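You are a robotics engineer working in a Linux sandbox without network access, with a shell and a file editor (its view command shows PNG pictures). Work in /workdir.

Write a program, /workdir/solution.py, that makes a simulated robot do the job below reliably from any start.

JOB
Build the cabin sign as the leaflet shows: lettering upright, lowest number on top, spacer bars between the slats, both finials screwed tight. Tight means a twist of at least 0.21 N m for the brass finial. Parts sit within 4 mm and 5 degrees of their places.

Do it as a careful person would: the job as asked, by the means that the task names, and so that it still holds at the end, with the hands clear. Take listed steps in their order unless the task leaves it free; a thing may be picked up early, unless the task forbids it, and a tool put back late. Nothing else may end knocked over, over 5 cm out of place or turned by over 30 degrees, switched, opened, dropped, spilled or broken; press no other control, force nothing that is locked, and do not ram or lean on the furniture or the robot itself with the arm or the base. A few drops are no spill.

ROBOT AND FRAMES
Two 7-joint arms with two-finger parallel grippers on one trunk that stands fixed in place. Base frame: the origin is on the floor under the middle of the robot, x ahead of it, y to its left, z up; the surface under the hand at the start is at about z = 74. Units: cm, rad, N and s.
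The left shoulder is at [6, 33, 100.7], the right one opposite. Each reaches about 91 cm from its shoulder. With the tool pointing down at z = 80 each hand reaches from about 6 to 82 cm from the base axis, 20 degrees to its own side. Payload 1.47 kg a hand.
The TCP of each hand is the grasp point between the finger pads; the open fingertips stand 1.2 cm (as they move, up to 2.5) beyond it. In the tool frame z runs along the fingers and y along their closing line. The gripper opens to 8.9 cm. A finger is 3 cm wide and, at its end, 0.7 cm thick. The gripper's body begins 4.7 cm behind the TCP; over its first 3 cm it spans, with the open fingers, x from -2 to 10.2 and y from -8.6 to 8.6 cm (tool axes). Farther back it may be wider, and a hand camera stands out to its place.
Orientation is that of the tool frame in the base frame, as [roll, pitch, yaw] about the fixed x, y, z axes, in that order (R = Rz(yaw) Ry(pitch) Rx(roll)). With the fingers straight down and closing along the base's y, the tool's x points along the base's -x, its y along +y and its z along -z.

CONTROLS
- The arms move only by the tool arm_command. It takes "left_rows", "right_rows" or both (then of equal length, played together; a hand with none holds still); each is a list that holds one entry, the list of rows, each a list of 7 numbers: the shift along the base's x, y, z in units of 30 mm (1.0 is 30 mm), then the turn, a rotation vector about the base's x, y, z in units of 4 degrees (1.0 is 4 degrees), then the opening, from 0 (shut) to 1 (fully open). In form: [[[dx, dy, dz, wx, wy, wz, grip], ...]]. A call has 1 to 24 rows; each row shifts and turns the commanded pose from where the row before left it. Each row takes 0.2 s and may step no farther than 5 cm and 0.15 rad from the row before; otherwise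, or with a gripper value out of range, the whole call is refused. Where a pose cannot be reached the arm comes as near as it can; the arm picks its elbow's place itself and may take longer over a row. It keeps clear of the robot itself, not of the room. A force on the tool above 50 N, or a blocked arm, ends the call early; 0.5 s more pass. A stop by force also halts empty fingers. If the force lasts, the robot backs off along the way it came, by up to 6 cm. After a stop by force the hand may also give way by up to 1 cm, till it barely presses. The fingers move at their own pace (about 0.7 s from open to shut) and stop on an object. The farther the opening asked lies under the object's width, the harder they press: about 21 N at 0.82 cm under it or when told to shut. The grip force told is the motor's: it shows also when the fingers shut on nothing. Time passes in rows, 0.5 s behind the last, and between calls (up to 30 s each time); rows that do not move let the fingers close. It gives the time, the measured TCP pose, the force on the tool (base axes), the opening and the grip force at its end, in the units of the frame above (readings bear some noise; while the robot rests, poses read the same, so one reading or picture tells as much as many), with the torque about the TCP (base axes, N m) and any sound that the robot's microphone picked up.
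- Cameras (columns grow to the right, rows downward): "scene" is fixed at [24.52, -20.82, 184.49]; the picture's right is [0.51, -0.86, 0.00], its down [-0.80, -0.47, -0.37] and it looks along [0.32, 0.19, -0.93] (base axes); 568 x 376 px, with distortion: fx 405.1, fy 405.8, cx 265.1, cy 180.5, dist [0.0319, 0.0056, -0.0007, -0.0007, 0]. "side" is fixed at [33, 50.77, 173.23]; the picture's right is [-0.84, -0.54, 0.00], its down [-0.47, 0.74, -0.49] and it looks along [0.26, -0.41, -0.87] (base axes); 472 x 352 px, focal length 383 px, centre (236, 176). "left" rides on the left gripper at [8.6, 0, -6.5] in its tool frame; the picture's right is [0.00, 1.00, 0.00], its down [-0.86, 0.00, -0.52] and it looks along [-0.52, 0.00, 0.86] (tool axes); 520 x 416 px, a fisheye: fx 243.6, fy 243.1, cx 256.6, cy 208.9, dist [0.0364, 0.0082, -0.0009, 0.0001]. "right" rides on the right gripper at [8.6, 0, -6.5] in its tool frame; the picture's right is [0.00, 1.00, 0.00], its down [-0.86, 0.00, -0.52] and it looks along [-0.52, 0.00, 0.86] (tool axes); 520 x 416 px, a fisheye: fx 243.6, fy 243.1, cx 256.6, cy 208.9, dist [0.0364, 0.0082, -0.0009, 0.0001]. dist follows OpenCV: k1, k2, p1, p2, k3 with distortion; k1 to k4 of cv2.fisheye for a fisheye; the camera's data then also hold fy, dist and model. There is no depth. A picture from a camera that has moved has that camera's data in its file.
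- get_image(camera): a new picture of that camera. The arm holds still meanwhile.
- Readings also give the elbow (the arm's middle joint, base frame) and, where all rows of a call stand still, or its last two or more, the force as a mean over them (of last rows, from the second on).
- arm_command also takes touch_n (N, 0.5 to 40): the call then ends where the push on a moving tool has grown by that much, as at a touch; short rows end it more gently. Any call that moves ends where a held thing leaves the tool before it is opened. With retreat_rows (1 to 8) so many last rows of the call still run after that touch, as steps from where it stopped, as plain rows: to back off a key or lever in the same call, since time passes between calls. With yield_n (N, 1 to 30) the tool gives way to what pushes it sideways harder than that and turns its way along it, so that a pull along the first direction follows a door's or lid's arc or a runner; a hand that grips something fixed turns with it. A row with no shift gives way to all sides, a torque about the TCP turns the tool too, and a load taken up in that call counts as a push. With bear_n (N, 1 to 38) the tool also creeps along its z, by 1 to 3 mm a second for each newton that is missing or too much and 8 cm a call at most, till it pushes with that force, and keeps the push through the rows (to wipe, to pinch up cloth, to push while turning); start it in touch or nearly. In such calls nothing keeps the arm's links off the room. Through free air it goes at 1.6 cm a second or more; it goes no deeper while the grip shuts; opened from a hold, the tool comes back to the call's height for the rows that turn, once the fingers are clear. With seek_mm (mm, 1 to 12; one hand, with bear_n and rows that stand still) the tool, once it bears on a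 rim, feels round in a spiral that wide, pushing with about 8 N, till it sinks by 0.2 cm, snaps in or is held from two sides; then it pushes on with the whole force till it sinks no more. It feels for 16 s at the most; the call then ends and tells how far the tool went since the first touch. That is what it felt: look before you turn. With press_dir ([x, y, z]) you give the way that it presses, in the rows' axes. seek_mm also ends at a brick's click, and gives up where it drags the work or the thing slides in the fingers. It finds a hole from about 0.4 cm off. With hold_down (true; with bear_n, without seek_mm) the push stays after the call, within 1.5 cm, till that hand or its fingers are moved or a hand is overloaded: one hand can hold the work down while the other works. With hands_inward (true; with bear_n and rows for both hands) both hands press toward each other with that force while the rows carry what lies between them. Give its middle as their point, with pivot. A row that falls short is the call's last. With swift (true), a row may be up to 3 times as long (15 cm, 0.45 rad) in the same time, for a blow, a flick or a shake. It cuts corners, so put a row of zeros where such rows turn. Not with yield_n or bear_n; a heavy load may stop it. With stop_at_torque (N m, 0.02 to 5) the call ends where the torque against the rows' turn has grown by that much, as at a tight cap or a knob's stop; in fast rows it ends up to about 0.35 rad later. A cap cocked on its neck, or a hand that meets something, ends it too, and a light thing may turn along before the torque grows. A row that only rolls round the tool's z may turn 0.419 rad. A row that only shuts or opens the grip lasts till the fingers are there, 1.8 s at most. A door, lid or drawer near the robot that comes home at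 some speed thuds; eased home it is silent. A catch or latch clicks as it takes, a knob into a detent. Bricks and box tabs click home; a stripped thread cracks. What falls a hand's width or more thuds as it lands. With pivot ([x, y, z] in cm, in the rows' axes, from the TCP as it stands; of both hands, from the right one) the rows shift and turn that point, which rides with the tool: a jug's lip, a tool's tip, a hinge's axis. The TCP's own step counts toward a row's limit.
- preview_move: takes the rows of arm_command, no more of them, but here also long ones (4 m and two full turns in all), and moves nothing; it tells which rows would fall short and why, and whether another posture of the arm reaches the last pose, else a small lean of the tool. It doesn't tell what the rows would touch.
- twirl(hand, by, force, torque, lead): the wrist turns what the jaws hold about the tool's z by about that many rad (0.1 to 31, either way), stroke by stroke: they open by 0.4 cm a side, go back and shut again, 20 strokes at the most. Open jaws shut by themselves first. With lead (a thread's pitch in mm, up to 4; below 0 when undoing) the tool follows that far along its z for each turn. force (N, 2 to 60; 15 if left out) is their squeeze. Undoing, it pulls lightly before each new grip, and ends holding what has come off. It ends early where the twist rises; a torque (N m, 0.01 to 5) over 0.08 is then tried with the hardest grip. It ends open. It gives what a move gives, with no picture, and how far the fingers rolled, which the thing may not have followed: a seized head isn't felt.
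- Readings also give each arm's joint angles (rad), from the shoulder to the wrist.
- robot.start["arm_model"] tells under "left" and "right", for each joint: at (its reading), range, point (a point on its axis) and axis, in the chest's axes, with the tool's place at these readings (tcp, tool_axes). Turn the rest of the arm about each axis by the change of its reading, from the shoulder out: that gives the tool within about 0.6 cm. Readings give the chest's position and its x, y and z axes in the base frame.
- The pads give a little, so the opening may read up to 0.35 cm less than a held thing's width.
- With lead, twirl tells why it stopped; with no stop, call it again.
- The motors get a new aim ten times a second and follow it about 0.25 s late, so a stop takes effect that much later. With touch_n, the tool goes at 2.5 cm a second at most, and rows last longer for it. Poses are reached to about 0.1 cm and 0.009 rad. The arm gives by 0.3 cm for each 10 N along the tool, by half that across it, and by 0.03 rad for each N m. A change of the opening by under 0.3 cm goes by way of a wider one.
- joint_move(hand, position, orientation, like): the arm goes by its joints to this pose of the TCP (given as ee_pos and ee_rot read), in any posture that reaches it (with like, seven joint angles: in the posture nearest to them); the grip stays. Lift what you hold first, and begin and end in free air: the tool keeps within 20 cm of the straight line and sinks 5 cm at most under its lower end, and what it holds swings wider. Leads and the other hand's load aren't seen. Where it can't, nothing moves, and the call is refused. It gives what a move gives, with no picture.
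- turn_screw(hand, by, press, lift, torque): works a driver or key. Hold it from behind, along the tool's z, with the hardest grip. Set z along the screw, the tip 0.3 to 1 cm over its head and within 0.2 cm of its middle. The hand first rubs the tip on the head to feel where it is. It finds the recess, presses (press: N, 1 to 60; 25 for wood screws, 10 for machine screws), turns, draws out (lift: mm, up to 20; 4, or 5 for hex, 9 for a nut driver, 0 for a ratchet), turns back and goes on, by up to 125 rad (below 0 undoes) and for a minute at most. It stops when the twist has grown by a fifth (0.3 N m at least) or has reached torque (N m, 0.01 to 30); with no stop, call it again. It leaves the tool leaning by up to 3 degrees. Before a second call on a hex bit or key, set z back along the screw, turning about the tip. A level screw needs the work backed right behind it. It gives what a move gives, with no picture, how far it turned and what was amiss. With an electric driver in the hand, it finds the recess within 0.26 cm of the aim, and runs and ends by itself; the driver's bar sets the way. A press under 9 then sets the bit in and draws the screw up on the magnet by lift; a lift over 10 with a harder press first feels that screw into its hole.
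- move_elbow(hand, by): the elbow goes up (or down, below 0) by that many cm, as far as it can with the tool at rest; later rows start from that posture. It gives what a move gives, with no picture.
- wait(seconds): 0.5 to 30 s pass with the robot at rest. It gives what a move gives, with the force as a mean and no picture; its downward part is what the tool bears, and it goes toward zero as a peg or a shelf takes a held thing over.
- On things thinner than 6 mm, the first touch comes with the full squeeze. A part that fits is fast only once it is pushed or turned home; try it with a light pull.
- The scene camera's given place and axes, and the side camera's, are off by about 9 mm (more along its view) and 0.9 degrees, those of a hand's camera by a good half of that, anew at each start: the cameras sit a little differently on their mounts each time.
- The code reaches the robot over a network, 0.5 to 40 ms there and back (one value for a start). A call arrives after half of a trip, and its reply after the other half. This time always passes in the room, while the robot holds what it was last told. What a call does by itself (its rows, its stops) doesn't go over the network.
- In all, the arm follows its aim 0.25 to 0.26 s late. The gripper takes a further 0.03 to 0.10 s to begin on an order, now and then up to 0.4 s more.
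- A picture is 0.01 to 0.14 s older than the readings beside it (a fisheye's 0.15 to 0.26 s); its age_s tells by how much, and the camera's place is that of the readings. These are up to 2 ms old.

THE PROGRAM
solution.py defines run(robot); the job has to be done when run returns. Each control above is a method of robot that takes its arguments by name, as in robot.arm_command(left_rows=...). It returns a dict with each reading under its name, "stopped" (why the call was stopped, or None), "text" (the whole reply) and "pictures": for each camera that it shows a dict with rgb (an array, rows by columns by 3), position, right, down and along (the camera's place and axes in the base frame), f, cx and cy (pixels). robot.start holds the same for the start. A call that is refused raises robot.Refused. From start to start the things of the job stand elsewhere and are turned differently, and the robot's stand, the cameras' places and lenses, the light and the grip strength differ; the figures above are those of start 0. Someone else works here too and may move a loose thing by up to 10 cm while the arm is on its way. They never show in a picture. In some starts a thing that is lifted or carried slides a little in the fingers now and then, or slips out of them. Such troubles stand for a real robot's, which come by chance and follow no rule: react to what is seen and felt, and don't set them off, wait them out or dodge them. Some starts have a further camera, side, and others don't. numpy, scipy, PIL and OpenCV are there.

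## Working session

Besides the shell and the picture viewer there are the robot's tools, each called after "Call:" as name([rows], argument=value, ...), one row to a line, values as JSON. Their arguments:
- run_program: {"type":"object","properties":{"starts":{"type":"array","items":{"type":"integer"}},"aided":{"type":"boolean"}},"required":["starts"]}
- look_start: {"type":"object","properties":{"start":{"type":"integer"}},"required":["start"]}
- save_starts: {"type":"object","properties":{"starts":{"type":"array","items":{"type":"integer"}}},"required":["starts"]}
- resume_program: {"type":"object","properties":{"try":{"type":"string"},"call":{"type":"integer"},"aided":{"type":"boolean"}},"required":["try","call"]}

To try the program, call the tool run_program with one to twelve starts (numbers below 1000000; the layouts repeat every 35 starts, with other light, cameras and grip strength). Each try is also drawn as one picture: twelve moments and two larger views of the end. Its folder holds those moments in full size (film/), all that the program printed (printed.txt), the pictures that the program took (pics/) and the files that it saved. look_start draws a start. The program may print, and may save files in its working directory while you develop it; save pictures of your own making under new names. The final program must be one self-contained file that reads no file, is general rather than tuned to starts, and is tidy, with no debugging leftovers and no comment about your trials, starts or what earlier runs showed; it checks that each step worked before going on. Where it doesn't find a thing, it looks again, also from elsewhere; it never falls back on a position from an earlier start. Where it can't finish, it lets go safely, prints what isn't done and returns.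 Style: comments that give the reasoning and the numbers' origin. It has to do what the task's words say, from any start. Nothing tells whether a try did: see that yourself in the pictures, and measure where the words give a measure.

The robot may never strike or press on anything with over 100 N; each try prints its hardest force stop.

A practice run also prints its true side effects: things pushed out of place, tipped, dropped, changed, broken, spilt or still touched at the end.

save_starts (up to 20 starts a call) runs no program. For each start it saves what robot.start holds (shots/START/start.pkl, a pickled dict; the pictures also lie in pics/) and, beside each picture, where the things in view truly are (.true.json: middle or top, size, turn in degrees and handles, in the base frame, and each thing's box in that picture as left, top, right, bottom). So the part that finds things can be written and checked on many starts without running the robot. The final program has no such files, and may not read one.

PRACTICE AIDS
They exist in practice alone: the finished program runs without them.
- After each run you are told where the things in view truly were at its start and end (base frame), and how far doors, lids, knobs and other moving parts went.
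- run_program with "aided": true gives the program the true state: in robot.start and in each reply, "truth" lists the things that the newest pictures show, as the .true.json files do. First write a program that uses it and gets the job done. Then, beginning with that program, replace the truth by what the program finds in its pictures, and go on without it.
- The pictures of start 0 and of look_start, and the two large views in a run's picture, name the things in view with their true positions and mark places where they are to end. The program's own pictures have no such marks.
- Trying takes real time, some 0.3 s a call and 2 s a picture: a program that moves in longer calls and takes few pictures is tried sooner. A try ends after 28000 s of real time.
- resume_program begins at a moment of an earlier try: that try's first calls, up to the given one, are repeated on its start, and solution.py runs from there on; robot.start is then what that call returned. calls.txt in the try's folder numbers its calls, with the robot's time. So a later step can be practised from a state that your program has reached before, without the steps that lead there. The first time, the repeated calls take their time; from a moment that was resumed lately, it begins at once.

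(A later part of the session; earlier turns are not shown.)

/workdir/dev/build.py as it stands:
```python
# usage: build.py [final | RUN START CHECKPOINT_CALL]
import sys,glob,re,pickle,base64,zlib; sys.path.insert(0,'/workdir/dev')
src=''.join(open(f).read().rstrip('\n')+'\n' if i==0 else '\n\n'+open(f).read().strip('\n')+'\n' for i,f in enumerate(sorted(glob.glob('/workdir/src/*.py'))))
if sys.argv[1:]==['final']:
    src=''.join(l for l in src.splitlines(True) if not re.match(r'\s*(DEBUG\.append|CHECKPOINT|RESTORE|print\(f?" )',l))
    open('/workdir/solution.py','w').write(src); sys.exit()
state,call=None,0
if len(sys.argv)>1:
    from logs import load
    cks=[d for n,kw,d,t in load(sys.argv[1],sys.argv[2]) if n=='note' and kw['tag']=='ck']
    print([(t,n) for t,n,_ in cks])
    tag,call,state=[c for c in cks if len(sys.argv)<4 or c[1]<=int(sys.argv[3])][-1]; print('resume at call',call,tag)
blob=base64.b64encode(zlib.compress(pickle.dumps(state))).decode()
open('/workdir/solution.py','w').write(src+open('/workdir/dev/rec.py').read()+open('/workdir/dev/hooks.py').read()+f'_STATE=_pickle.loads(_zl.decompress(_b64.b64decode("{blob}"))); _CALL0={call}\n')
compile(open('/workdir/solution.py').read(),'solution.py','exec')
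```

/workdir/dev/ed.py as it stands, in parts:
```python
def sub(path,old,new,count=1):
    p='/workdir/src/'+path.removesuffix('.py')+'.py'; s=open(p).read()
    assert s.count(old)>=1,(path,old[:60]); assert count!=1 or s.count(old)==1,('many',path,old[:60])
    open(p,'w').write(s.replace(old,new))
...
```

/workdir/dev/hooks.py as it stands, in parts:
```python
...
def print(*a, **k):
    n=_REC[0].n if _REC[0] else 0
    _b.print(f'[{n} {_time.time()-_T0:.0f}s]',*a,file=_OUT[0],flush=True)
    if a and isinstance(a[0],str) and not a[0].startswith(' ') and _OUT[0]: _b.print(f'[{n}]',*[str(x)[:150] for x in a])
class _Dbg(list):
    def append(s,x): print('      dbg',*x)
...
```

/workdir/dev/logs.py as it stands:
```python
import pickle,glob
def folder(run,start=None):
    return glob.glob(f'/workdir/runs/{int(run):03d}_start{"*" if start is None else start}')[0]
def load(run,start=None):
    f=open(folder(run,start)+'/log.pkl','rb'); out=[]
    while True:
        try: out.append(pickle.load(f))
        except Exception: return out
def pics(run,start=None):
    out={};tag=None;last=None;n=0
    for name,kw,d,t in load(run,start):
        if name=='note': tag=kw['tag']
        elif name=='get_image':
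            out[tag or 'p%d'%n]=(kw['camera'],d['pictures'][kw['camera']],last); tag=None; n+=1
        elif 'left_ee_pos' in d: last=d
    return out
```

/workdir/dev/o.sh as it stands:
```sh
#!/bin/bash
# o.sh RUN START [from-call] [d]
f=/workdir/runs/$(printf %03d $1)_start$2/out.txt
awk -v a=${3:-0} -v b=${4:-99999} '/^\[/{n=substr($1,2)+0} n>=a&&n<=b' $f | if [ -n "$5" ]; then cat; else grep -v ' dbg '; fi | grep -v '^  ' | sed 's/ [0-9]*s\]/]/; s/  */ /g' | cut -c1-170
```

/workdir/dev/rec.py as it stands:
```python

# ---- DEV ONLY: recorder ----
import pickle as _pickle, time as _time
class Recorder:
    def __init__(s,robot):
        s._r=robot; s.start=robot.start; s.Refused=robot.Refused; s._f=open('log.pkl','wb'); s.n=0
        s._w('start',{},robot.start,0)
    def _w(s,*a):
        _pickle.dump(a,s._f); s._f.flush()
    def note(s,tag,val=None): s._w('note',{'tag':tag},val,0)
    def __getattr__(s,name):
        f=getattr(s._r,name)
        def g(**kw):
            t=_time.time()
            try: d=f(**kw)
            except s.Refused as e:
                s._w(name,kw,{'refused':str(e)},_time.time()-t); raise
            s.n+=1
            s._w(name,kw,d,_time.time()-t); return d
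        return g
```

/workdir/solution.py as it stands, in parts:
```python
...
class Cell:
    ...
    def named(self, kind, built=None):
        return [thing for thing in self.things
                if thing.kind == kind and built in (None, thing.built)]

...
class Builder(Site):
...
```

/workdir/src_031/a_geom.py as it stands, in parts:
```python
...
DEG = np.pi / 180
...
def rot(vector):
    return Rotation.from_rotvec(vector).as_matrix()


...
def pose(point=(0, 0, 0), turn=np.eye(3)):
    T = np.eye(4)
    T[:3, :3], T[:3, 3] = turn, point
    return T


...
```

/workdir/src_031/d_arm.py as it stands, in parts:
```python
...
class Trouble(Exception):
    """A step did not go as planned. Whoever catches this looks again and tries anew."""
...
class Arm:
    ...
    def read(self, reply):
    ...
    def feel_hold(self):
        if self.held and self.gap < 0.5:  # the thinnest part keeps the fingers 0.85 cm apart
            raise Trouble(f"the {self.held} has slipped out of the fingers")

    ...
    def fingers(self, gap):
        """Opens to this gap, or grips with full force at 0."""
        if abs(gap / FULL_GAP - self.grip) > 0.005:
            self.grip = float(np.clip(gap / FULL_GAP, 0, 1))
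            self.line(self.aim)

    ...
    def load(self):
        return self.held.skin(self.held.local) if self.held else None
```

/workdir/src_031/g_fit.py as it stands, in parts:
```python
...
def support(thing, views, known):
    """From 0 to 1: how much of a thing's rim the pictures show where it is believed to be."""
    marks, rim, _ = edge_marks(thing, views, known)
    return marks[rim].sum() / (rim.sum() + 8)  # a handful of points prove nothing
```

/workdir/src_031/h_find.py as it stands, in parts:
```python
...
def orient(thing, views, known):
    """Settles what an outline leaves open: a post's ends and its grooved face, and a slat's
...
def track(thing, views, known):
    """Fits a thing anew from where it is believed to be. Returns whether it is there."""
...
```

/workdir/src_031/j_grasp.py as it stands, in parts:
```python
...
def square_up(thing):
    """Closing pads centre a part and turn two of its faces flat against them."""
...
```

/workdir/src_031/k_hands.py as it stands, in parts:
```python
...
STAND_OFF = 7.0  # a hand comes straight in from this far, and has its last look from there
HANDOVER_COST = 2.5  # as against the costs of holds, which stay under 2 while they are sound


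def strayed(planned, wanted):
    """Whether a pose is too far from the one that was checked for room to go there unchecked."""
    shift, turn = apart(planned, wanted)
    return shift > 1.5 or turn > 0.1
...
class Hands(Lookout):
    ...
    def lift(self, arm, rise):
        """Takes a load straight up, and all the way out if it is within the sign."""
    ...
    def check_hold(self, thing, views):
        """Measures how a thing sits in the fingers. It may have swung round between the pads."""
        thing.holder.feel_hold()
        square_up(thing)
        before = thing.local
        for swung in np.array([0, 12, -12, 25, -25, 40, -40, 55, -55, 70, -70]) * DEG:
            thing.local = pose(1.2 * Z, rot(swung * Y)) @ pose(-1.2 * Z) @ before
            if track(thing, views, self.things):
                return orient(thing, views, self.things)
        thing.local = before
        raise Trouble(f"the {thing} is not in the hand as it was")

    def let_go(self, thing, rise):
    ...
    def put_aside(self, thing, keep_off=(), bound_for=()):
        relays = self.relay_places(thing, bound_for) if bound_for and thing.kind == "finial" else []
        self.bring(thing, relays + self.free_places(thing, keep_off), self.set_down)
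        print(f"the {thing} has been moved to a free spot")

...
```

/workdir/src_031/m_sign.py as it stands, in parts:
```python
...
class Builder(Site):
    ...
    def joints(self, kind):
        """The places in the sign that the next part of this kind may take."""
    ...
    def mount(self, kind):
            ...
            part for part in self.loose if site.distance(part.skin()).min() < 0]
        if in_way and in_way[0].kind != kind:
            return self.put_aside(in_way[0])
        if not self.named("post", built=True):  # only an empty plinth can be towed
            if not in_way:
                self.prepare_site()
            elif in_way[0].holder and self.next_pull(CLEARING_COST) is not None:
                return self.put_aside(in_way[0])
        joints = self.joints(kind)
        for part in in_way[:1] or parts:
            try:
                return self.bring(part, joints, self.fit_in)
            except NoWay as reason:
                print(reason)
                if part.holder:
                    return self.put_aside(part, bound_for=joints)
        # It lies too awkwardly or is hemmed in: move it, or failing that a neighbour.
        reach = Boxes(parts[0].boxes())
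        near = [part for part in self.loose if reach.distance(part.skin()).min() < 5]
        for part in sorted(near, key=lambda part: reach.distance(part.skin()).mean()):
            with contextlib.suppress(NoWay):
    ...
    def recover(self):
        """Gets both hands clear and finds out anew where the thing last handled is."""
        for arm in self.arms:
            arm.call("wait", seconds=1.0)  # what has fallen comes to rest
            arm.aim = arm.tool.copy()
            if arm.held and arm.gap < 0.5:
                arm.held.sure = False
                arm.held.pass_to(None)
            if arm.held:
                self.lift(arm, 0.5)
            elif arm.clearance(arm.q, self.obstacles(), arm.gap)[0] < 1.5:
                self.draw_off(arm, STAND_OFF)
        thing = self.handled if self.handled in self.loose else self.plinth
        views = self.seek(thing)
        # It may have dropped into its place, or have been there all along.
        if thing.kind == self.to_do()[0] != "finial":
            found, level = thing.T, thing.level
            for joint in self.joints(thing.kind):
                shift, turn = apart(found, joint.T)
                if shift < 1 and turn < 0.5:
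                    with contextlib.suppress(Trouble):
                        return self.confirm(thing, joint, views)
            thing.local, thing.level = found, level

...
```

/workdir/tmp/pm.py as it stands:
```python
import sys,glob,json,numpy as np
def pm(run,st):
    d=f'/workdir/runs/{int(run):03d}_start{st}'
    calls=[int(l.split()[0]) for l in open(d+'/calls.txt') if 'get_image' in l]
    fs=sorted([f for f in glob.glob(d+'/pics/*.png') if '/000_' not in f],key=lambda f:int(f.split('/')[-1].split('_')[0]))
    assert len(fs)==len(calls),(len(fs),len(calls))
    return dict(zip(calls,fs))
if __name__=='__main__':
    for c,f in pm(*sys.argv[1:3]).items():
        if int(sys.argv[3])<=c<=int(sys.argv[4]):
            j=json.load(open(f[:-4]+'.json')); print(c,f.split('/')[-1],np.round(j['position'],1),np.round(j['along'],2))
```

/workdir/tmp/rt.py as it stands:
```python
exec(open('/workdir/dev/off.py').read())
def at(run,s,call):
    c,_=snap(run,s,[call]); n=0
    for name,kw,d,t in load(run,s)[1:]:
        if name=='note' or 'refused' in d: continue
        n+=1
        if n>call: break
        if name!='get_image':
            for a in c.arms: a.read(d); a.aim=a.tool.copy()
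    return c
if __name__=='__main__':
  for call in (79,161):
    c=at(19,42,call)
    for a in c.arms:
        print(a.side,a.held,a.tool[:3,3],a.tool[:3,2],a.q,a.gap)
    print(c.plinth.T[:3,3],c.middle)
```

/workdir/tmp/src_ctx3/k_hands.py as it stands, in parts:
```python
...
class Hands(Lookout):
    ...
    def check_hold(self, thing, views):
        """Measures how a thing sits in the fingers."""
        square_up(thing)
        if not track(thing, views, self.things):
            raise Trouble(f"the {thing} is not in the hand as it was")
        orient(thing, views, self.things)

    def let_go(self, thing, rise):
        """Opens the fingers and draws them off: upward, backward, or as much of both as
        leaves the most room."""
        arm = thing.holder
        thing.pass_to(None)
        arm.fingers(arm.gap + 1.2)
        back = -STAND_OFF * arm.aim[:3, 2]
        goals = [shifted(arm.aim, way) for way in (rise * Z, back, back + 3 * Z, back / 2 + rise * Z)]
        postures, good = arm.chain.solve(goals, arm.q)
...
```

```bash
cd /workdir && for r in 029 030 031 032; do for d in runs/${r}_start*; do f=$d/printed.txt; grep -h -v '^ ' $f 2>/dev/null | sed 's/^\[[^]]*\] *//' | grep '^the \|^no \|^giving' | sed 's/slat [0-9]*/slat/; s/[0-9.]\+/N/g' ; done; done | sort | uniq -c | sort -rn; sed -n '/^class Thing/,/^class \|^def /p' src/c_shapes.py
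```

```text
     78 the finial did not go in; trying again
     54 the finial is tightened to N N m
     27 the sign is built
     13 the finial has been moved to a free spot
     11 no hand can take the finial to its place
      9 the post did not go in; trying again
      8 the spacer did not go in; trying again
      6 the right hand did not get hold of the post
      6 the finial is not in the hand as it was
      4 the slat did not go in; trying again
      4 the post is not where it was
      4 the finial is nowhere to be seen
      4 the finial does not go into its place
      3 the slat has slipped out of the fingers
      3 the rail did not go in; trying again
      3 the finial has slipped out of the fingers
      2 the right hand did not get hold of the finial
      2 the left hand did not get hold of the finial
      1 the slat has shifted in the fingers
      1 the rail has been moved to a free spot
      1 the post has shifted in the fingers
      1 the post has been moved to a free spot
      1 the left hand did not get hold of the post
      1 the hands cannot pass the finial to each other
      1 the finial is not where it was
      1 no hand can draw the post out
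      1 no free way for the left arm
      1 giving up, since the same step has been tried again and again; not fitted: finial
class Thing:
    """A part or a board, and where it is believed to be: in the base frame, or in the tool
    frame of the arm that holds it."""

    def __init__(self, kind, T, level=False):
        self.kind, self.shape = kind, SHAPES[kind]
        self.local, self.holder = T, None
        self.level = level  # it rests level on the table or on another level thing
        self.sure = False  # it has been seen well enough to plan a hold on it
        self.built = False  # it sits in its place in the sign
        self.missed = 0  # how often a hand has failed to get hold of it
        self.laid_at = []  # where it has been set down on the table
        self.watched_from = []  # the directions from which it was seen on its way into a joint
        self.grooves = np.zeros(4)  # what earlier pictures said for each face of a post
        self.tenon_seen = False  # they showed which end of it is which

    def __str__(self):
        return f"slat {SLATS[self.kind][0]}" if self.kind in SLATS else self.kind

    @property
    def T(self):
        return self.holder.tool @ self.local if self.holder else self.local

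    @property
    def corners(self):
        return carry(self.T, CORNERS * self.shape.half)

    def move(self, step):
        self.local = self.local @ small_move(step)

    def pass_to(self, holder):
        self.local = inv(holder.tool) @ self.T if holder else self.T
        if self.holder:
            self.holder.held = None
        if holder:
            holder.held = self
        self.holder, self.level = holder, False

    def boxes(self, T=None):
        T = self.T if T is None else T
        return [(T @ pose(middle), half) for middle, half, _ in self.shape.boxes]

    def skin(self, T=None, step=1.3):
        return carry(self.T if T is None else T, skin_of(self.kind, step))
```

```bash
cd /workdir && cat dev/ed.py && cat > tmp/e11.py <<'EOF'
import sys; sys.path.insert(0,'dev')
from ed import *
sub('k_hands','''HANDOVER_COST = 2.5  # as against the costs of holds, which stay under 2 while they are sound
''','''HANDOVER_COST = 2.5  # as against the costs of holds, which stay under 2 while they are sound
# How a part may have slid or swung between the pads, in steps that a fit can bridge.
SLIDES = [pose(1.3 * way) for way in (Z, X, -X)] + [
    pose(1.2 * Z, rot(side * angle * DEG * Y)) @ pose(-1.2 * Z)
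    for angle in (12, 25, 40, 55, 70) for side in (1, -1)]
''')
sub('k_hands','''        """Measures how a thing sits in the fingers. It may have swung round between the pads."""
        thing.holder.feel_hold()
        square_up(thing)
        before = thing.local
        for swung in np.array([0, 12, -12, 25, -25, 40, -40, 55, -55, 70, -70]) * DEG:
            thing.local = pose(1.2 * Z, rot(swung * Y)) @ pose(-1.2 * Z) @ before
            if track(thing, views, self.things):
                return orient(thing, views, self.things)
        thing.local = before
        raise Trouble(f"the {thing} is not in the hand as it was")
''','''        """Measures how a thing sits in the fingers."""
        thing.holder.feel_hold()
        square_up(thing)
        before, found = thing.local, []
        if not track(thing, views, self.things):
            for slide in SLIDES:
                thing.local = slide @ before
                if track(thing, views, self.things):
                    found.append((support(thing, views, self.things), thing.local))
            _, thing.local = max(found, key=operator.itemgetter(0), default=(0, before))
            if not found:
                raise Trouble(f"the {thing} is not in the hand as it was")
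        orient(thing, views, self.things)
''')
sub('c_shapes','''        self.laid_at = []''','''        self.setbacks = 0  # how often a step has failed with it in its present hold
        self.laid_at = []''')
sub('c_shapes','''self.holder, self.level = holder, False''','''self.holder, self.level, self.setbacks = holder, False, 0''')
sub('m_sign','''            if arm.held:
                self.lift(arm, 0.5)
''','''            if arm.held:
                arm.held.setbacks += 1
                self.lift(arm, 0.5)
''')
sub('m_sign','''        joints = self.joints(kind)
        for part in in_way[:1] or parts:
''','''        joints = self.joints(kind)
        if parts[0].setbacks % 3 == 2:  # it probably sits askew in the fingers, so take it anew
            return self.put_aside(parts[0], bound_for=joints)
        for part in in_way[:1] or parts:
''')
EOF
python tmp/e11.py && grep -n "check_hold" src/* && python dev/build.py && export OMP_NUM_THREADS=1 && grep -n "finial" runs/032_start1056/out.txt | head -20
```

```text
def sub(path,old,new,count=1):
    p='/workdir/src/'+path.removesuffix('.py')+'.py'; s=open(p).read()
    assert s.count(old)>=1,(path,old[:60]); assert count!=1 or s.count(old)==1,('many',path,old[:60])
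    open(p,'w').write(s.replace(old,new))
def fun(path,name,new):
    """replaces a whole def (or class) by name; new='' deletes it"""
    import re
    p='/workdir/src/'+path.removesuffix('.py')+'.py'; L=open(p).read().split('\n')
    ks=[k for k,l in enumerate(L) if re.match(r'\s*(def|class) '+name+r'\b',l)]; assert len(ks)==1,(path,name,ks)
    a=ks[0]; ind=len(L[a])-len(L[a].lstrip()); b=a+1
    while b<len(L) and (not L[b].strip() or len(L[b])-len(L[b].lstrip())>ind): b+=1
    while not L[b-1].strip(): b-=1
    while L[a-1].strip().startswith('@'): a-=1
    if not new:
        while not L[a-1].strip(): a-=1
    L[a:b]=new.strip('\n').split('\n') if new else []
    open(p,'w').write('\n'.join(L))
src/k_hands.py:207:        self.check_hold(thing, [self.look(giver), self.look(taker)])
src/k_hands.py:219:    def check_hold(self, thing, views):
src/k_hands.py:256:            self.check_hold(thing, [self.look(arm)])
src/m_sign.py:90:        self.check_hold(thing, views)
13:[35 64s]       dbg finial [0.3  0.76 0.32 0.33 0.3  0.31 0.3  0.6  0.29 0.3 ]
14:[35 66s]       dbg finial [0.3  0.68 0.25 0.24 0.23 0.27 0.39 0.43 0.24 0.27 0.68 0.68 0.68 0.68 0.68 0.68 0.68 0.68 0.68 0.68 0.68 0.68 0.68 0.68]
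416:[450 688s]   == checkpoint finial
417:[454 698s]       dbg track finial [17.13  0.59  0.5 ]
419:[467 727s]       dbg track finial [21.63  0.66  0.67]
424:[471 731s]       dbg track finial [21.35  0.68  0.71]
436:[488 888s] the finial is tightened to 0.33 N m
437:[491 891s]       dbg track finial [39.99  0.62  0.58]
440:[491 891s]   == checkpoint finial
441:[496 896s]       dbg track finial [18.69  0.63  0.5 ]
443:[511 924s]       dbg track finial [13.25  0.55  0.61]
448:[515 927s]       dbg track finial [14.05  0.57  0.64]
459:[531 1082s] the finial is tightened to 0.33 N m
460:[534 1085s]       dbg track finial [42.44  0.64  0.54]
```

```bash
cd /workdir && export OMP_NUM_THREADS=1 && time python tmp/fin.py 1056 left 450 451 471 492
```

```text
451 stud [65.81 17.15] [65.82 17.17] foot [-0.18 -0.24  5.54] tilt [2.58 0.98] miss [ 0.23 -0.16  0.52] [ 0.23 -0.16  0.52] nudge [-0.01  0.02] [-0.01 -0.02]
471 stud [66.24 17.16] [66.22 17.18] foot [-0.16 -0.21  5.71] tilt [-0.22  1.77] miss [-0.13 -0.11  0.36] [-0.13 -0.11  0.36] nudge [0.   0.02] [-0.01  0.02]
492 stud [65.69 17.18] [65.71 17.17] foot [-0.19 -0.22  5.72] tilt [1.09 2.65] miss [ 0.41 -0.17  0.37] [ 0.41 -0.17  0.37] nudge [0.   0.02] [-0.01  0.01]
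real	0m2.152s
user	0m1.958s
sys	0m0.176s
```

View /workdir/tmp/a.png

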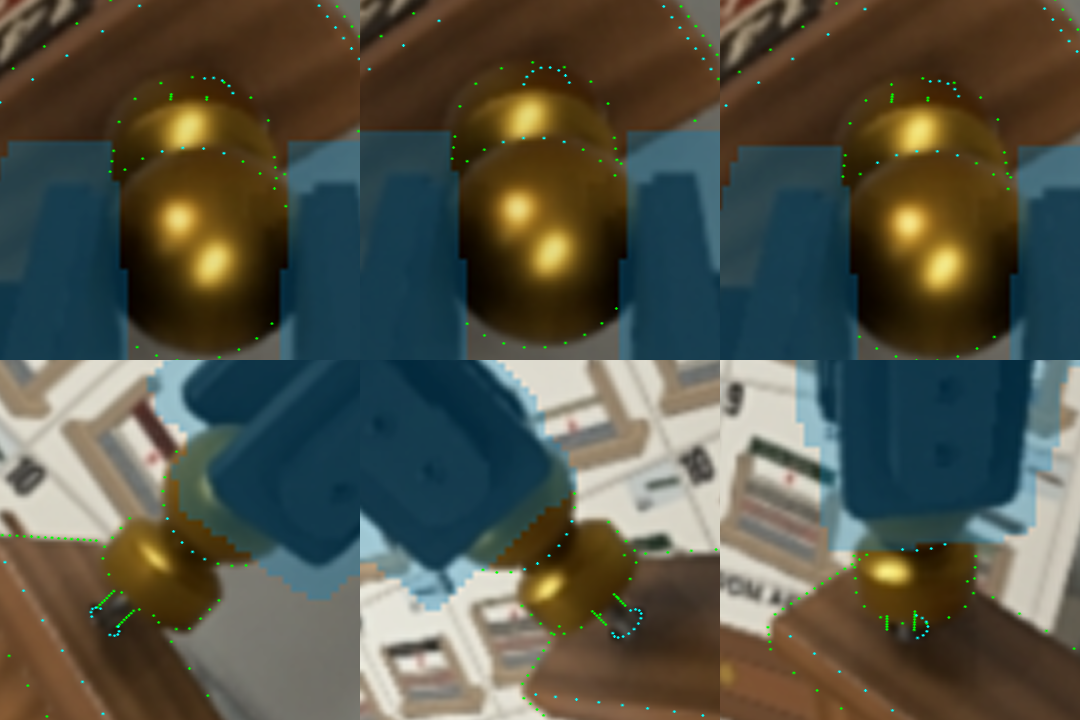

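```bash
cd /workdir && for d in runs/0[123]*_start*; do f=$d/printed.txt; [ -f $f ] || continue; n=$(grep -c "slipped out" $f); if [ $n -gt 0 ]; then echo "$d $(grep 'slipped out' $f | sed 's/ has slipped out of the fingers//' | tr '\n' ';' | tr -s ' ') => $(grep -h 'giving up\|sign is built' $f | cut -c1-60)"; fi; done; ls -d runs/0[123]*_start* | wc -l
```

```text
runs/019_start51 [492] the finial;[525] the finial; => [810] giving up, since the same step has been tried again an
runs/020_start51 [499] the finial; => 
runs/021_start51 [500] the finial; => 
runs/023_start65 [451] the rail; => [700] the sign is built
runs/026_start77 [295] the spacer;[516] the finial; => [697] the sign is built
runs/026_start78 [407] the slat 12;[921] the finial; => [1046] giving up, since the same step has been tried again a
runs/026_start86 [431] the spacer; => [701] the sign is built
runs/027_start113 [328] the slat 16; => [669] the sign is built
runs/027_start37 [421] the finial; => [653] the sign is built
runs/027_start49 [471] the finial;[567] the finial; => [675] the sign is built
runs/027_start50 [66] the post;[759] the finial;[792] the finial; => [881] the sign is built
runs/027_start53 [522] the finial; => [628] the sign is built
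runs/027_start93 [244] the slat 16; => [609] the sign is built
runs/028_start55 [129] the post;[305] the spacer;[560] the rail; => [724] the sign is built
runs/028_start60 [609] the finial; => [767] the sign is built
runs/028_start63 [53] the post; => [540] the sign is built
runs/028_start67 [456] the rail;[488] the rail; => [650] the sign is built
runs/028_start69 [447] the finial; => 
runs/030_start72 [145] the slat 18; => [526] the sign is built
runs/031_start1056 the finial; => the sign is built
runs/031_start1057 the finial; => giving up, since the same step has been tried again and agai
runs/031_start1059 the finial; => the sign is built
runs/031_start1063 the slat 16; => the sign is built
runs/031_start1070 the slat 18; => the sign is built
99
```

```bash
cd /workdir && cat runs/031_start1057/printed.txt | tail -20; grep -n "" runs/031_start1057/calls.txt | awk -F: '{print $2 ":" $3 $4}' | sed -n '520,580p' | cut -c1-200
```

```text
the spacer did not go in; trying again
the spacer did not go in; trying again
the spacer did not go in; trying again
the rail did not go in; trying again
the finial is tightened to 0.33 N m
no hand can take the finial to its place
the finial has slipped out of the fingers
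stopped in row 1 (left hand): the held thing left the tool; the commanded pose is now the measured one
the finial is nowhere to be seen
the finial is nowhere to be seen
the finial is nowhere to be seen
the finial is nowhere to be seen
giving up, since the same step has been tried again and again; not fitted: finial
520 836.6 s get_image:
521 837.7 s wait:
522 837.8 s get_image:
523 839.1 s arm_command:
524 840.3 s arm_command:
525 840.3 s get_image:
526 840.4 s get_image:
527 842.2 s arm_command:
528 843.7 s wait:
529 846.4 s arm_command:
530 847.5 s arm_command:
531 851.9 s arm_command:
532 853.4 s arm_command:
533 854.9 s wait:
534 856.0 s arm_command:
535 857.0 s arm_command:
536 858.1 s arm_command:
537 859.0 s arm_command:
538 860.1 s arm_command:
539 929.3 s twirl:
540 995.4 s twirl:
541 996.2 s arm_command:
542 997.7 s arm_command:
543 998.7 s wait:
544 998.8 s get_image:
545 998.9 s get_image:
546 1029.1 s joint_move:
547 1030.2 s arm_command:
548 1031.3 s wait:
549 1031.3 s get_image:
550 1032.5 s arm_command:
551 1033.7 s arm_command:
552 1037.0 s arm_command:
553 1038.1 s arm_command:
554 1041.4 s arm_command:
555 1046.0 s joint_move:
556 1047.9 s joint_move:
557 1052.1 s joint_move:
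558 1053.6 s wait:
559 1054.3 s arm_command:
560 1055.8 s wait:
561 1057.8 s arm_command:
562 1059.3 s wait:
563 1061.2 s joint_move:
564 1062.5 s arm_command:
565 1063.5 s wait:
566 1063.5 s get_image:
567 1067.3 s joint_move:
568 1068.8 s joint_move:
569 1069.8 s wait:
570 1069.9 s get_image:
571 1072.8 s joint_move:
572 1074.2 s joint_move:
573 1075.2 s wait:
574 1075.2 s get_image:
575 1079.5 s joint_move:
576 1080.5 s wait:
577 1080.5 s get_image:
578 1083.6 s joint_move:
579 1084.6 s wait:
580 1084.7 s get_image:
```

```bash
cd /workdir; cat > tmp/slides.py <<'EOF'
import re,glob,collections
for f in sorted(glob.glob('/workdir/runs/0[123]*_start*/out.txt')):
    kind=None; out=[]
    for l in open(f):
        m=re.search(r'dbg track (\w+)',l)
        if m and kind is None: kind=m[1]; first=True; continue
        if '->' in l and kind and first:
            first=False
            v=[float(x) for x in re.findall(r'[-\d.]+',l.split('] [')[-1])] if '] [' in l else None
            shift=v
        if ' off ' in l and 'hold' in l:
            h=[float(x) for x in re.findall(r'[-\d.]+',l.split('hold')[1].split(']')[0])]
            n=l.split()[0][1:]
            if kind=='finial' and (abs(h[2]-1.1)>0.45 or abs(h[0])>0.45): out.append(f'{n} finial {h}')
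            elif kind!='finial' and shift and (shift[0]>0.6 or shift[1]>0.06): out.append(f'{n} {kind} {shift}')
            kind=None
        elif 'dbg' not in l: kind=None
        if 'slipped' in l: out.append(l.split()[0][1:]+' SLIP '+l.split('the ')[1].split(' has')[0])
    if out: print(f.split('/')[-2],'; '.join(out[:9]))
EOF
python tmp/slides.py
```

```text
011_start34 297 black [0.98, 0.14]; 430 finial [0.27, 0.1, 0.31]
015_start34 431 finial [0.09, 0.05, 0.45]; 437 finial [0.13, 0.01, 0.46]; 441 finial [0.11, 0.01, 0.46]; 492 finial [0.1, 0.04, 0.51]; 496 finial [0.1, 0.04, 0.52]; 503 finial [0.1, 0.05, 0.5]; 510 finial [0.1, 0.04, 0.5]; 517 finial [0.1, 0.05, 0.5]; 524 finial [0.11, 0.05, 0.49]
016_start34 431 finial [-0.08, 0.03, 0.64]; 437 finial [-0.05, 0.0, 0.64]; 441 finial [-0.05, 0.04, 0.64]
019_start51 328 spacer [0.69, 0.01]; 492 SLIP finial; 525 SLIP finial
020_start51 499 SLIP finial
021_start51 500 SLIP finial
023_start65 265 red [0.81, 0.02]; 420 green [0.72, 0.02]; 451 SLIP rail
026_start62 245 post [2.0, 0.0]
026_start77 295 SLIP spacer; 516 SLIP finial
026_start78 407 SLIP slat 12; 921 SLIP finial
026_start86 431 SLIP spacer
027_start103 430 spacer [0.15, 0.23]
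027_start113 328 SLIP slat 16
027_start37 421 SLIP finial
027_start41 123 post [0.08, 0.12]; 837 rail [0.04, 0.07]
027_start49 471 SLIP finial; 567 SLIP finial
027_start50 66 SLIP post; 759 SLIP finial; 792 SLIP finial
027_start53 522 SLIP finial
027_start93 244 SLIP slat 16; 302 red [0.69, 0.03]
028_start55 129 SLIP post; 305 SLIP spacer; 560 SLIP rail
028_start59 130 post [0.42, 0.07]
028_start60 609 SLIP finial
028_start63 53 SLIP post
028_start67 456 SLIP rail; 488 SLIP rail
028_start69 307 black [0.93, 0.13]; 447 SLIP finial
030_start104 121 post [0.68, 0.03]
030_start72 145 SLIP slat 18
030_start89 200 spacer [0.66, 0.0]
032_start1057 173 SLIP slat 18
032_start1071 341 SLIP slat 14
033_start1056 697 SLIP finial
```

```bash
cd /workdir && export OMP_NUM_THREADS=1 && cat > tmp/fs.py <<'EOF'
exec(open('/workdir/dev/off.py').read())
for run,st,call in [(19,51,492),(19,51,525),(26,77,516),(26,78,921),(27,37,421),(27,49,471),(27,49,567),(27,50,759),(27,50,792),(27,53,522),(28,60,609),(28,69,447)]:
    try: L=[x for x in load(run,st)[1:] if x[0]!='note' and 'refused' not in x[2]]
    except Exception as e: print(run,st,e); continue
    side=[s for s in('left','right') if L[call-1][2][s+'_finger_gap']<0.6][0]
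    k=call-1; rows=[]
    while k>0:
        name,kw,d,t=L[k]
        if name!='get_image':
            if d[side+'_finger_gap']>3.6 and k<call-1 and d[side+'_grasp_force']<3: break
            if kw.get('hand')==side or side+'_rows' in kw or k==call-1:
                R=Rotation.from_euler('xyz',d[side+'_ee_rot']).as_matrix()
                rows.append(f"{k+1} {name[:5]} t{d['clock']:.0f} p{np.round(d[side+'_ee_pos']).astype(int).tolist()} lean{np.degrees(np.arccos(-R[2,2])):.0f} g{d[side+'_finger_gap']} F{d[side+'_grasp_force']:.0f}")
        k-=1
    rows=rows[::-1]
    print(run,st,side,len(rows)); print('   '+'\n   '.join(rows if len(rows)<6 else rows[:2]+rows[-3:]))
EOF
python tmp/fs.py
```

```text
19 51 left 3
   490 arm_c t803 p[67, 39, 79] lean0 g2.79 F26
   491 arm_c t807 p[68, 39, 86] lean0 g2.79 F26
   492 joint t811 p[64, 30, 96] lean1 g0.03 F21
19 51 left 4
   522 arm_c t860 p[69, 45, 79] lean0 g2.85 F26
   523 arm_c t864 p[69, 45, 86] lean0 g2.85 F26
   524 joint t868 p[59, 25, 104] lean0 g2.85 F26
   525 joint t870 p[54, 20, 105] lean0 g0.01 F21
26 77 left 2
   515 arm_c t786 p[75, 35, 79] lean0 g2.81 F21
   516 arm_c t789 p[75, 35, 86] lean0 g0.0 F17
26 78 left 2
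   920 arm_c t1886 p[60, 9, 78] lean0 g2.84 F28
   921 arm_c t1888 p[60, 9, 82] lean0 g0.0 F23
27 37 left 3
   419 arm_c t643 p[66, 34, 79] lean0 g2.84 F28
   420 arm_c t646 p[66, 34, 86] lean0 g2.84 F28
   421 joint t649 p[54, 19, 102] lean1 g0.02 F23
27 49 left 3
   469 arm_c t720 p[68, 43, 79] lean0 g2.86 F24
   470 arm_c t723 p[68, 43, 86] lean0 g2.86 F24
   471 joint t727 p[61, 26, 102] lean1 g0.01 F19
27 49 left 2
   566 arm_c t1056 p[57, -3, 78] lean0 g2.83 F23
   567 arm_c t1059 p[57, -3, 85] lean0 g0.0 F18
27 50 left 3
   755 arm_c t1249 p[69, 34, 79] lean0 g2.84 F24
   756 arm_c t1252 p[69, 34, 86] lean0 g2.84 F25
   759 joint t1261 p[49, 25, 95] lean0 g0.01 F20
27 50 left 2
   791 arm_c t1336 p[54, 22, 78] lean6 g2.8 F26
   792 arm_c t1339 p[54, 22, 83] lean6 g0.0 F20
27 53 left 2
   521 arm_c t782 p[52, 39, 79] lean0 g2.79 F28
   522 arm_c t785 p[52, 39, 84] lean0 g0.0 F22
28 60 left 3
   607 arm_c t1014 p[64, 23, 79] lean0 g2.87 F28
   608 arm_c t1018 p[64, 23, 86] lean0 g2.87 F28
   609 joint t1021 p[58, 16, 103] lean0 g0.0 F20
28 69 left 3
   445 arm_c t695 p[69, 40, 79] lean0 g2.84 F28
   446 arm_c t698 p[69, 40, 86] lean0 g2.84 F28
   447 joint t703 p[62, 13, 102] lean0 g0.0 F23
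```

```bash
cd /workdir && for x in "19 51 492" "19 51 525" "26 77 516" "26 78 921" "27 37 421" "27 49 471" "27 49 567" "27 50 759" "27 50 792" "27 53 522" "28 60 609" "28 69 447" "20 51 499" "21 51 500" "33 1056 697"; do set -- $x; echo "== $x: $(dev/o.sh $1 $2 $3 $(($3+70)) | grep -m2 'review finial\|nowhere' | tr '\n' ' ')"; done; ls runs/031_start1057; python - <<'EOF'
import json,glob
for st in (1057,1059):
    print(open(f'/workdir/runs/031_start{st}/printed.txt').read()[-400:])
EOF
python tmp/pm.py 31 1057 545 572
```

```text
== 19 51 492: [506] review finial [69.96 40.24 76.24] False lost [540] review finial [67.96 0.82 75.37] False lost 
== 19 51 525: [540] review finial [67.96 0.82 75.37] False lost [567] review finial [68. 0.87 75.45] False lost 
== 26 77 516: [531] review finial [70.7 33.85 76.16] False lost 
== 26 78 921: [938] review finial [59.37 9.05 76.75] True lost 
== 27 37 421: [435] review finial [59.32 26.14 76.32] False lost 
== 27 49 471: [486] review finial [63.64 39.56 76.23] False lost 
== 27 49 567: [585] review finial [58.87 -1.71 75.51] False lost 
== 27 50 759: [774] review finial [54.31 21.85 76.29] False lost [807] review finial [53.81 22.8 77.55] True lost 
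== 27 50 792: [807] review finial [53.81 22.8 77.55] True lost 
== 27 53 522: [536] review finial [52.72 39.12 77.55] True lost 
== 28 60 609: [625] review finial [58.86 10.05 75.32] False lost 
== 28 69 447: [462] review finial [74.58 19.92 75.52] False lost 
== 20 51 499: 
== 21 51 500: 
== 33 1056 697: [711] review finial [58.46 18.99 75.1 ] False lost 
calls.txt
film
film.png
pics
printed.txt
solution.py
no hand can take the finial to its place
the finial has slipped out of the fingers
stopped in row 1 (left hand): the held thing left the tool; the commanded pose is now the measured one
the finial is nowhere to be seen
the finial is nowhere to be seen
the finial is nowhere to be seen
the finial is nowhere to be seen
giving up, since the same step has been tried again and again; not fitted: finial

l is not where it was
the finial is tightened to 0.33 N m
no hand can take the finial to its place
the finial has been moved to a free spot
the finial has slipped out of the fingers
no hand can take the finial to its place
the finial has been moved to a free spot
no hand can take the finial to its place
the finial has been moved to a free spot
the finial is tightened to 0.33 N m
the sign is built

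545 598_right.png [ 39.5  14.1 107.3] [ 0.8  -0.18 -0.57]
549 602_left.png [72.2 48.2 92. ] [ 0.14 -0.5  -0.85]
566 620_left.png [ 43.2  56.2 106.6] [ 0.38 -0.66 -0.64]
570 624_left.png [48.5  0.7 90.8] [-0.1   0.91 -0.41]
```

```bash
cd /workdir && sed -n '546,560p' runs/031_start1057/calls.txt | cut -c1-300; ls runs/031_start1057/film; python tmp/pm.py 31 1057 572 600; dev/o.sh 32 1057 520 | head -40
```

```text
546 1029.1 s joint_move
547 1030.2 s arm_command
548 1031.3 s wait
549 1031.3 s get_image
550 1032.5 s arm_command
551 1033.7 s arm_command
552 1037.0 s arm_command
553 1038.1 s arm_command
554 1041.4 s arm_command
555 1046.0 s joint_move
556 1047.9 s joint_move
557 1052.1 s joint_move
558 1053.6 s wait
559 1054.3 s arm_command
560 1055.8 s wait
00_0s.png
01_41s.png
02_100s.png
03_155s.png
04_214s.png
05_301s.png
06_466s.png
07_642s.png
08_834s.png
09_1048s.png
10_1233s.png
11_1407s.png
574 628_left.png [ 72.3  21.6 106.6] [-0.66  0.31 -0.69]
577 631_left.png [ 52.1  22.  113.9] [ 0.  0. -1.]
580 634_left.png [ 44.1  30.  113.9] [ 0. -0. -1.]
583 637_right.png [ 52.  -23.1 113.9] [ 0.  0. -1.]
586 640_right.png [ 44.  -30.1 113.9] [ 0.  0. -1.]
589 643_left.png [ 65.3   4.7 113.9] [ 0.1  0.  -1. ]
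593 648_left.png [ 57.3  14.6 113.8] [ 0.    0.15 -0.99]
597 652_left.png [ 59.3  24.8 114. ] [-0.  0. -1.]
600 655_left.png [ 57.3  44.8 113.9] [ 0.   -0.1  -0.99]
[520] twirl the twist at the wrist rose to the torque asked for 1.623 None [-0.04 -0.01 0.56]
[522] the finial is tightened to 0.33 N m
[525] built True [ 0.02 -0.08 0.08] [ 0. -0.51 -0. ]
[525] == checkpoint finial
[525] no hand can take the finial to its place
[548] the finial has been moved to a free spot
[548] == checkpoint finial
[567] off [ 0.05 -0.01 2.24] turn [-0.01 0.04 -0.02] hold [-0.18 0.1 1.13] mouths [ 61.87 -11.81]
[571] off [-0.12 -0. 2.38] turn [-0. 0.04 -0.04] hold [-0.17 0.1 1.13] mouths [ 61.9 -11.74]
[572] at 0.3 [0.15 0.07 0.32]
[574] entered [ 0.13 0.05 -0.4 ] [ 0.5 -0.1 0.8]
[578] pull 0.56 [ 0.16 -0.36 -4.61]
[583] plumb [0.32 0.12 0.52] [-0.01 0.05 1.03] [ 1.6 1.4 -0.4]
[584] twirl None 15.882 None [ 0.07 -0.11 0.84]
[585] twirl None 15.708 None [ 0.02 -0.09 0.73]
[586] twirl the twist at the wrist rose to the torque asked for 3.281 None [ 0.02 -0.04 0.67]
[588] the finial is tightened to 0.33 N m
[591] built True [-0.04 -0.14 -0.03] [-0. -1.49 -0. ]
[591] the sign is built
[593] end; cpu 209 s, wall 1295 s
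```

View /workdir/runs/031_start1057/film.png

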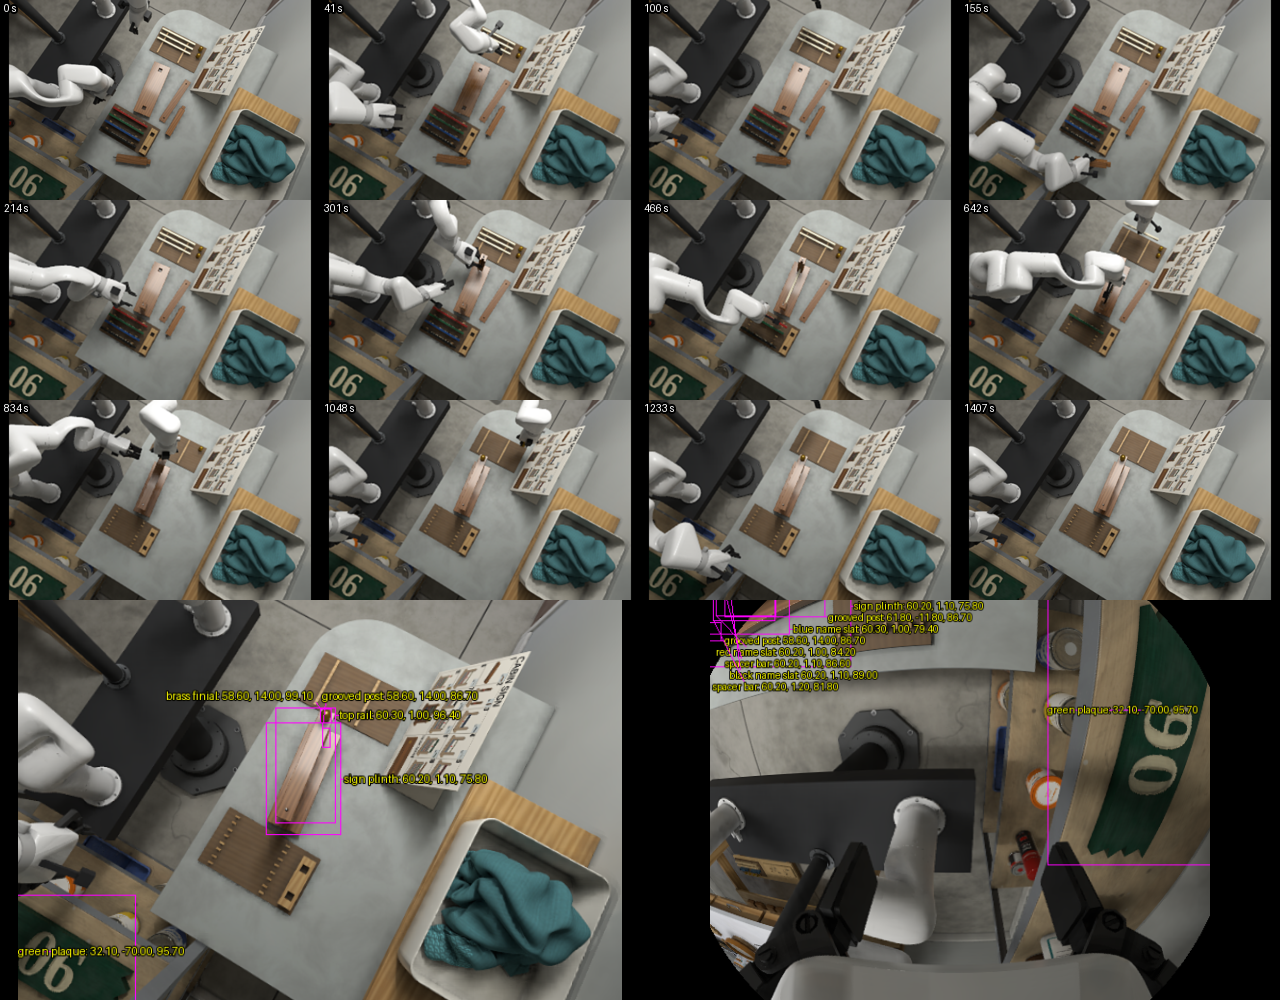

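```bash
cd /workdir && cat dev/build.py && grep -n "checkpoint" runs/032_start1071/out.txt
```

```text
# usage: build.py [final | RUN START CHECKPOINT_CALL]
import sys,glob,re,pickle,base64,zlib; sys.path.insert(0,'/workdir/dev')
src=''.join(open(f).read().rstrip('\n')+'\n' if i==0 else '\n\n'+open(f).read().strip('\n')+'\n' for i,f in enumerate(sorted(glob.glob('/workdir/src/*.py'))))
if sys.argv[1:]==['final']:
    src=''.join(l for l in src.splitlines(True) if not re.match(r'\s*(DEBUG\.append|CHECKPOINT|RESTORE|print\(f?" )',l))
    open('/workdir/solution.py','w').write(src); sys.exit()
state,call=None,0
if len(sys.argv)>1:
    from logs import load
    cks=[d for n,kw,d,t in load(sys.argv[1],sys.argv[2]) if n=='note' and kw['tag']=='ck']
    print([(t,n) for t,n,_ in cks])
    tag,call,state=[c for c in cks if len(sys.argv)<4 or c[1]<=int(sys.argv[3])][-1]; print('resume at call',call,tag)
blob=base64.b64encode(zlib.compress(pickle.dumps(state))).decode()
open('/workdir/solution.py','w').write(src+open('/workdir/dev/rec.py').read()+open('/workdir/dev/hooks.py').read()+f'_STATE=_pickle.loads(_zl.decompress(_b64.b64decode("{blob}"))); _CALL0={call}\n')
compile(open('/workdir/solution.py').read(),'solution.py','exec')
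28:[49 109s]   == checkpoint post
104:[131 222s]   == checkpoint post
141:[191 311s]   == checkpoint blue
179:[226 360s]   == checkpoint spacer
213:[260 410s]   == checkpoint red
251:[297 460s]   == checkpoint spacer
285:[330 507s]   == checkpoint black
302:[356 546s]   == checkpoint black
312:[377 581s]   == checkpoint black
347:[436 691s]   == checkpoint black
385:[467 743s]   == checkpoint spacer
419:[500 806s]   == checkpoint green
457:[533 853s]   == checkpoint rail
500:[578 918s]   == checkpoint finial
524:[618 1113s]   == checkpoint finial
```

```bash
cd /workdir && cat dev/hooks.py | head -40 && python dev/build.py 32 1071 533 && cat >> solution.py <<'EOF'

_good = DITHERS
_fit_in = Builder.fit_in
def _bad_fit(self, thing, joint, postures):
    global DITHERS
    DITHERS = _good if thing.laid_at or self.named("finial", built=True) else np.array([(0.0, 0.6)])
    return _fit_in(self, thing, joint, postures)
Builder.fit_in = _bad_fit
EOF
```

```text
# ---- DEV ONLY: hooks ----
import builtins as _b, traceback as _tb, base64 as _b64, zlib as _zl
np.set_printoptions(precision=2, suppress=True, linewidth=200)
_REC=[None]; _OUT=[None]; _T0=_time.time()
def print(*a, **k):
    n=_REC[0].n if _REC[0] else 0
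    _b.print(f'[{n} {_time.time()-_T0:.0f}s]',*a,file=_OUT[0],flush=True)
    if a and isinstance(a[0],str) and not a[0].startswith(' ') and _OUT[0]: _b.print(f'[{n}]',*[str(x)[:150] for x in a])
class _Dbg(list):
    def append(s,x): print('      dbg',*x)
DEBUG=_Dbg()
def CHECKPOINT(c,tag):
    st=dict(things=[(t.kind,t.local.tolist(),t.holder and t.holder.side,t.level,bool(t.sure),t.built) for t in c.things],
            arms=[(a.bias.tolist(),a.aim.tolist(),a.grip,(a.camera.fix.tolist(),a.camera.offset.tolist(),[x.tolist() for x in a.sightings]),{k:v for k,v in _START[0]['pictures'][a.side].items() if k in('f','fy','cx','cy','dist')},a.camera.size,a.tool.tolist()) for a in c.arms],
            start={k:_START[0][k] for k in('arm_model','chest position','chest axes')})
    print('  == checkpoint',tag)
    if _REC[0]: _REC[0].note('ck',(tag,_REC[0].n,st))
_START=[None]
def RESTORE(c):
    if not _STATE: return
    for a,(b,aim,g,fix,_,_,tool) in zip(c.arms,_STATE['arms']):
        a.bias=np.array(b); a.aim=np.array(aim); a.grip=g; a.camera.fix,a.camera.offset=np.array(fix[:2]); a.sightings=list(np.array(fix[2])); a.tool=np.array(tool)
    for kind,T,h,level,sure,built in _STATE['things']:
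        t=Thing(kind,np.array(T)); t.level,t.sure,t.built=level,sure,built
        if h: t.holder=getattr(c,h); t.holder.held=t
        c.things.append(t)
    c.furnish(c.named('slat board')[0].T,c.named('spacer board')[0].T); c.unseen=[]
_run=run
def run(robot):
    _OUT[0]=open('out.txt','w')
    if _STATE:
        robot.start.update(_STATE['start'])
        robot.start['pictures']={s:dict(a[4],rgb=np.zeros((*a[5][::-1],3),np.uint8)) for s,a in zip(('left','right'),_STATE['arms'])}
    _START[0]=robot.start
    r=_REC[0]=Recorder(robot); r.n=_CALL0; r.note('state',(_STATE,_CALL0))
    try: _run(r)
    except Exception as e: print(' '+_tb.format_exc()[-2500:]); print('CRASH',repr(e))
    print('end; cpu %.0f s, wall %.0f s'%(_time.process_time(),_time.time()-_T0))
_look=Lookout.look
[('post', 49), ('post', 131), ('blue', 191), ('spacer', 226), ('red', 260), ('spacer', 297), ('black', 330), ('black', 356), ('black', 377), ('black', 436), ('spacer', 467), ('green', 500), ('rail', 533), ('finial', 578), ('finial', 618)]
resume at call 533 rail
```

Call:
resume_program(try="032_start1071", call=533)

```text
start 1071: the program ran to its end; ended at 1608 s after 309 calls; force stops 0; side effects: none; picture: runs/034_start1071/film.png
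truly, at the start (base frame, cm): sign plinth middle [69.9, 7.6, 75.8], turned -86.0 degrees; grooved post middle [66.9, -37.5, 75.7], turned 110.0 degrees; grooved post middle [83.6, -9.8, 76.2], turned 109.0 degrees; blue name slat middle [57.3, -25.0, 76.6], turned -180.0 degrees; spacer bar middle [57.7, 46.4, 76.2], turned 178.0 degrees; red name slat middle [57.3, -15.8, 76.6], turned -180.0 degrees; spacer bar middle [57.6, 42.8, 76.2], turned 178.0 degrees; black name slat middle [57.3, -29.6, 76.6], turned -180.0 degrees; spacer bar middle [57.4, 39.2, 76.2], turned 178.0 degrees; green name slat middle [57.3, -20.4, 76.6], turned -180.0 degrees; top rail middle [60.7, 33.2, 76.2], turned 178.0 degrees; brass finial middle [74.2, 44.7, 76.9], turned 88.0 degrees; brass finial middle [73.9, 38.6, 76.9], turned 88.0 degrees; slat board middle [60.8, -22.7, 75.5], turned -90.0 degrees; spacer board middle [60.9, 39.0, 74.8], turned -92.0 degrees
truly, at the end (base frame, cm): sign plinth middle [58.2, 6.5, 75.8], turned -122.0 degrees; grooved post middle [51.2, -4.4, 86.7], turned 55.0 degrees; grooved post middle [65.1, 17.4, 86.7], turned -125.0 degrees; blue name slat middle [58.1, 6.4, 79.4], turned -122.0 degrees; spacer bar middle [58.1, 6.5, 91.4], turned 58.0 degrees; red name slat middle [58.2, 6.5, 84.2], turned 58.0 degrees; spacer bar middle [58.1, 6.5, 86.6], turned 58.0 degrees; black name slat middle [58.2, 6.5, 89.0], turned -122.0 degrees; spacer bar middle [58.2, 6.5, 81.8], turned 58.0 degrees; green name slat middle [58.2, 6.5, 93.8], turned -122.0 degrees; top rail middle [58.1, 6.5, 96.4], turned -122.0 degrees; brass finial middle [65.1, 17.4, 99.1], turned 89.0 degrees; brass finial middle [51.2, -4.4, 99.1], turned 35.0 degrees; green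 plaque middle [32.1, -65.0, 95.7], turned -180.0 degrees; lacquer spray button middle [-2.0, -62.0, 114.0], slid to -0.0 (shut 0.0, open 0.3); lacquer spray can middle [-2.0, -62.0, 103.8], turned -180.0 degrees
truly, parts that move: lacquer spray button slides from 0 (shut) to 3 (open) mm: -0 at the start, -0 to -0 on the way, -0 at the end
[559] the rail did not go in; trying again
[588] the rail did not go in; trying again
[628] the rail has been moved to a free spot
[699] the finial did not go in; trying again
[727] the finial did not go in; trying again
[753] the finial has been moved to a free spot
[793] the finial is tightened to 0.33 N m
[835] the finial is tightened to 0.33 N m
[838] the sign is built
[841] end; cpu 60 s, wall 1174 s
```

```bash
cd /workdir && python dev/build.py final && python tmp/lint.py; awk 'length>100' solution.py | wc -l; wc -l solution.py; grep -n "print(" solution.py | cut -c1-120; cp solution.py tmp/solution_035.py; cp -r src src_035
```

```text
undefined call refusal
undefined mount reason
undefined build trouble
undefined run trouble
['        self.grooves = np.zeros(4)  # what earlier pictures said for each face of a post', '    """A step did not go as planned. Whoever catches this looks again and tries anew."""', '        T, starts, ends = self.skeleton(self.q if q is None else q)', '        for a, b, r in zip(starts[0], ends[0], 0.9 * self.LINK_RADII):', '        for T, starts, ends in zip(*self.skeleton(postures)):', '            links = (starts + share * (ends - starts)).reshape(-1, 3)', '        for earlier in thing.laid_at:  # if it has to be moved again, that spot was no good', '            cost += 2 * (norm(spots - earlier) < 6)']
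0
2808 solution.py
2239:        print(f"the {thing} has been moved to a free spot")
2270:                return print(f"the {thing} has been drawn out")
2446:            print(f"drawing the plinth {norm(path[-1, 0] - path[0, 0]):.0f} cm nearer")
2579:            print(f"the {thing} did not go in; trying again")
2673:        print(f"the finial is tightened to {twist} N m")
2716:                print(reason)
2779:                print(trouble)
2804:        print("the sign is built")
2807:        print(f"giving up, since {trouble}; not fitted: {missing}")
```

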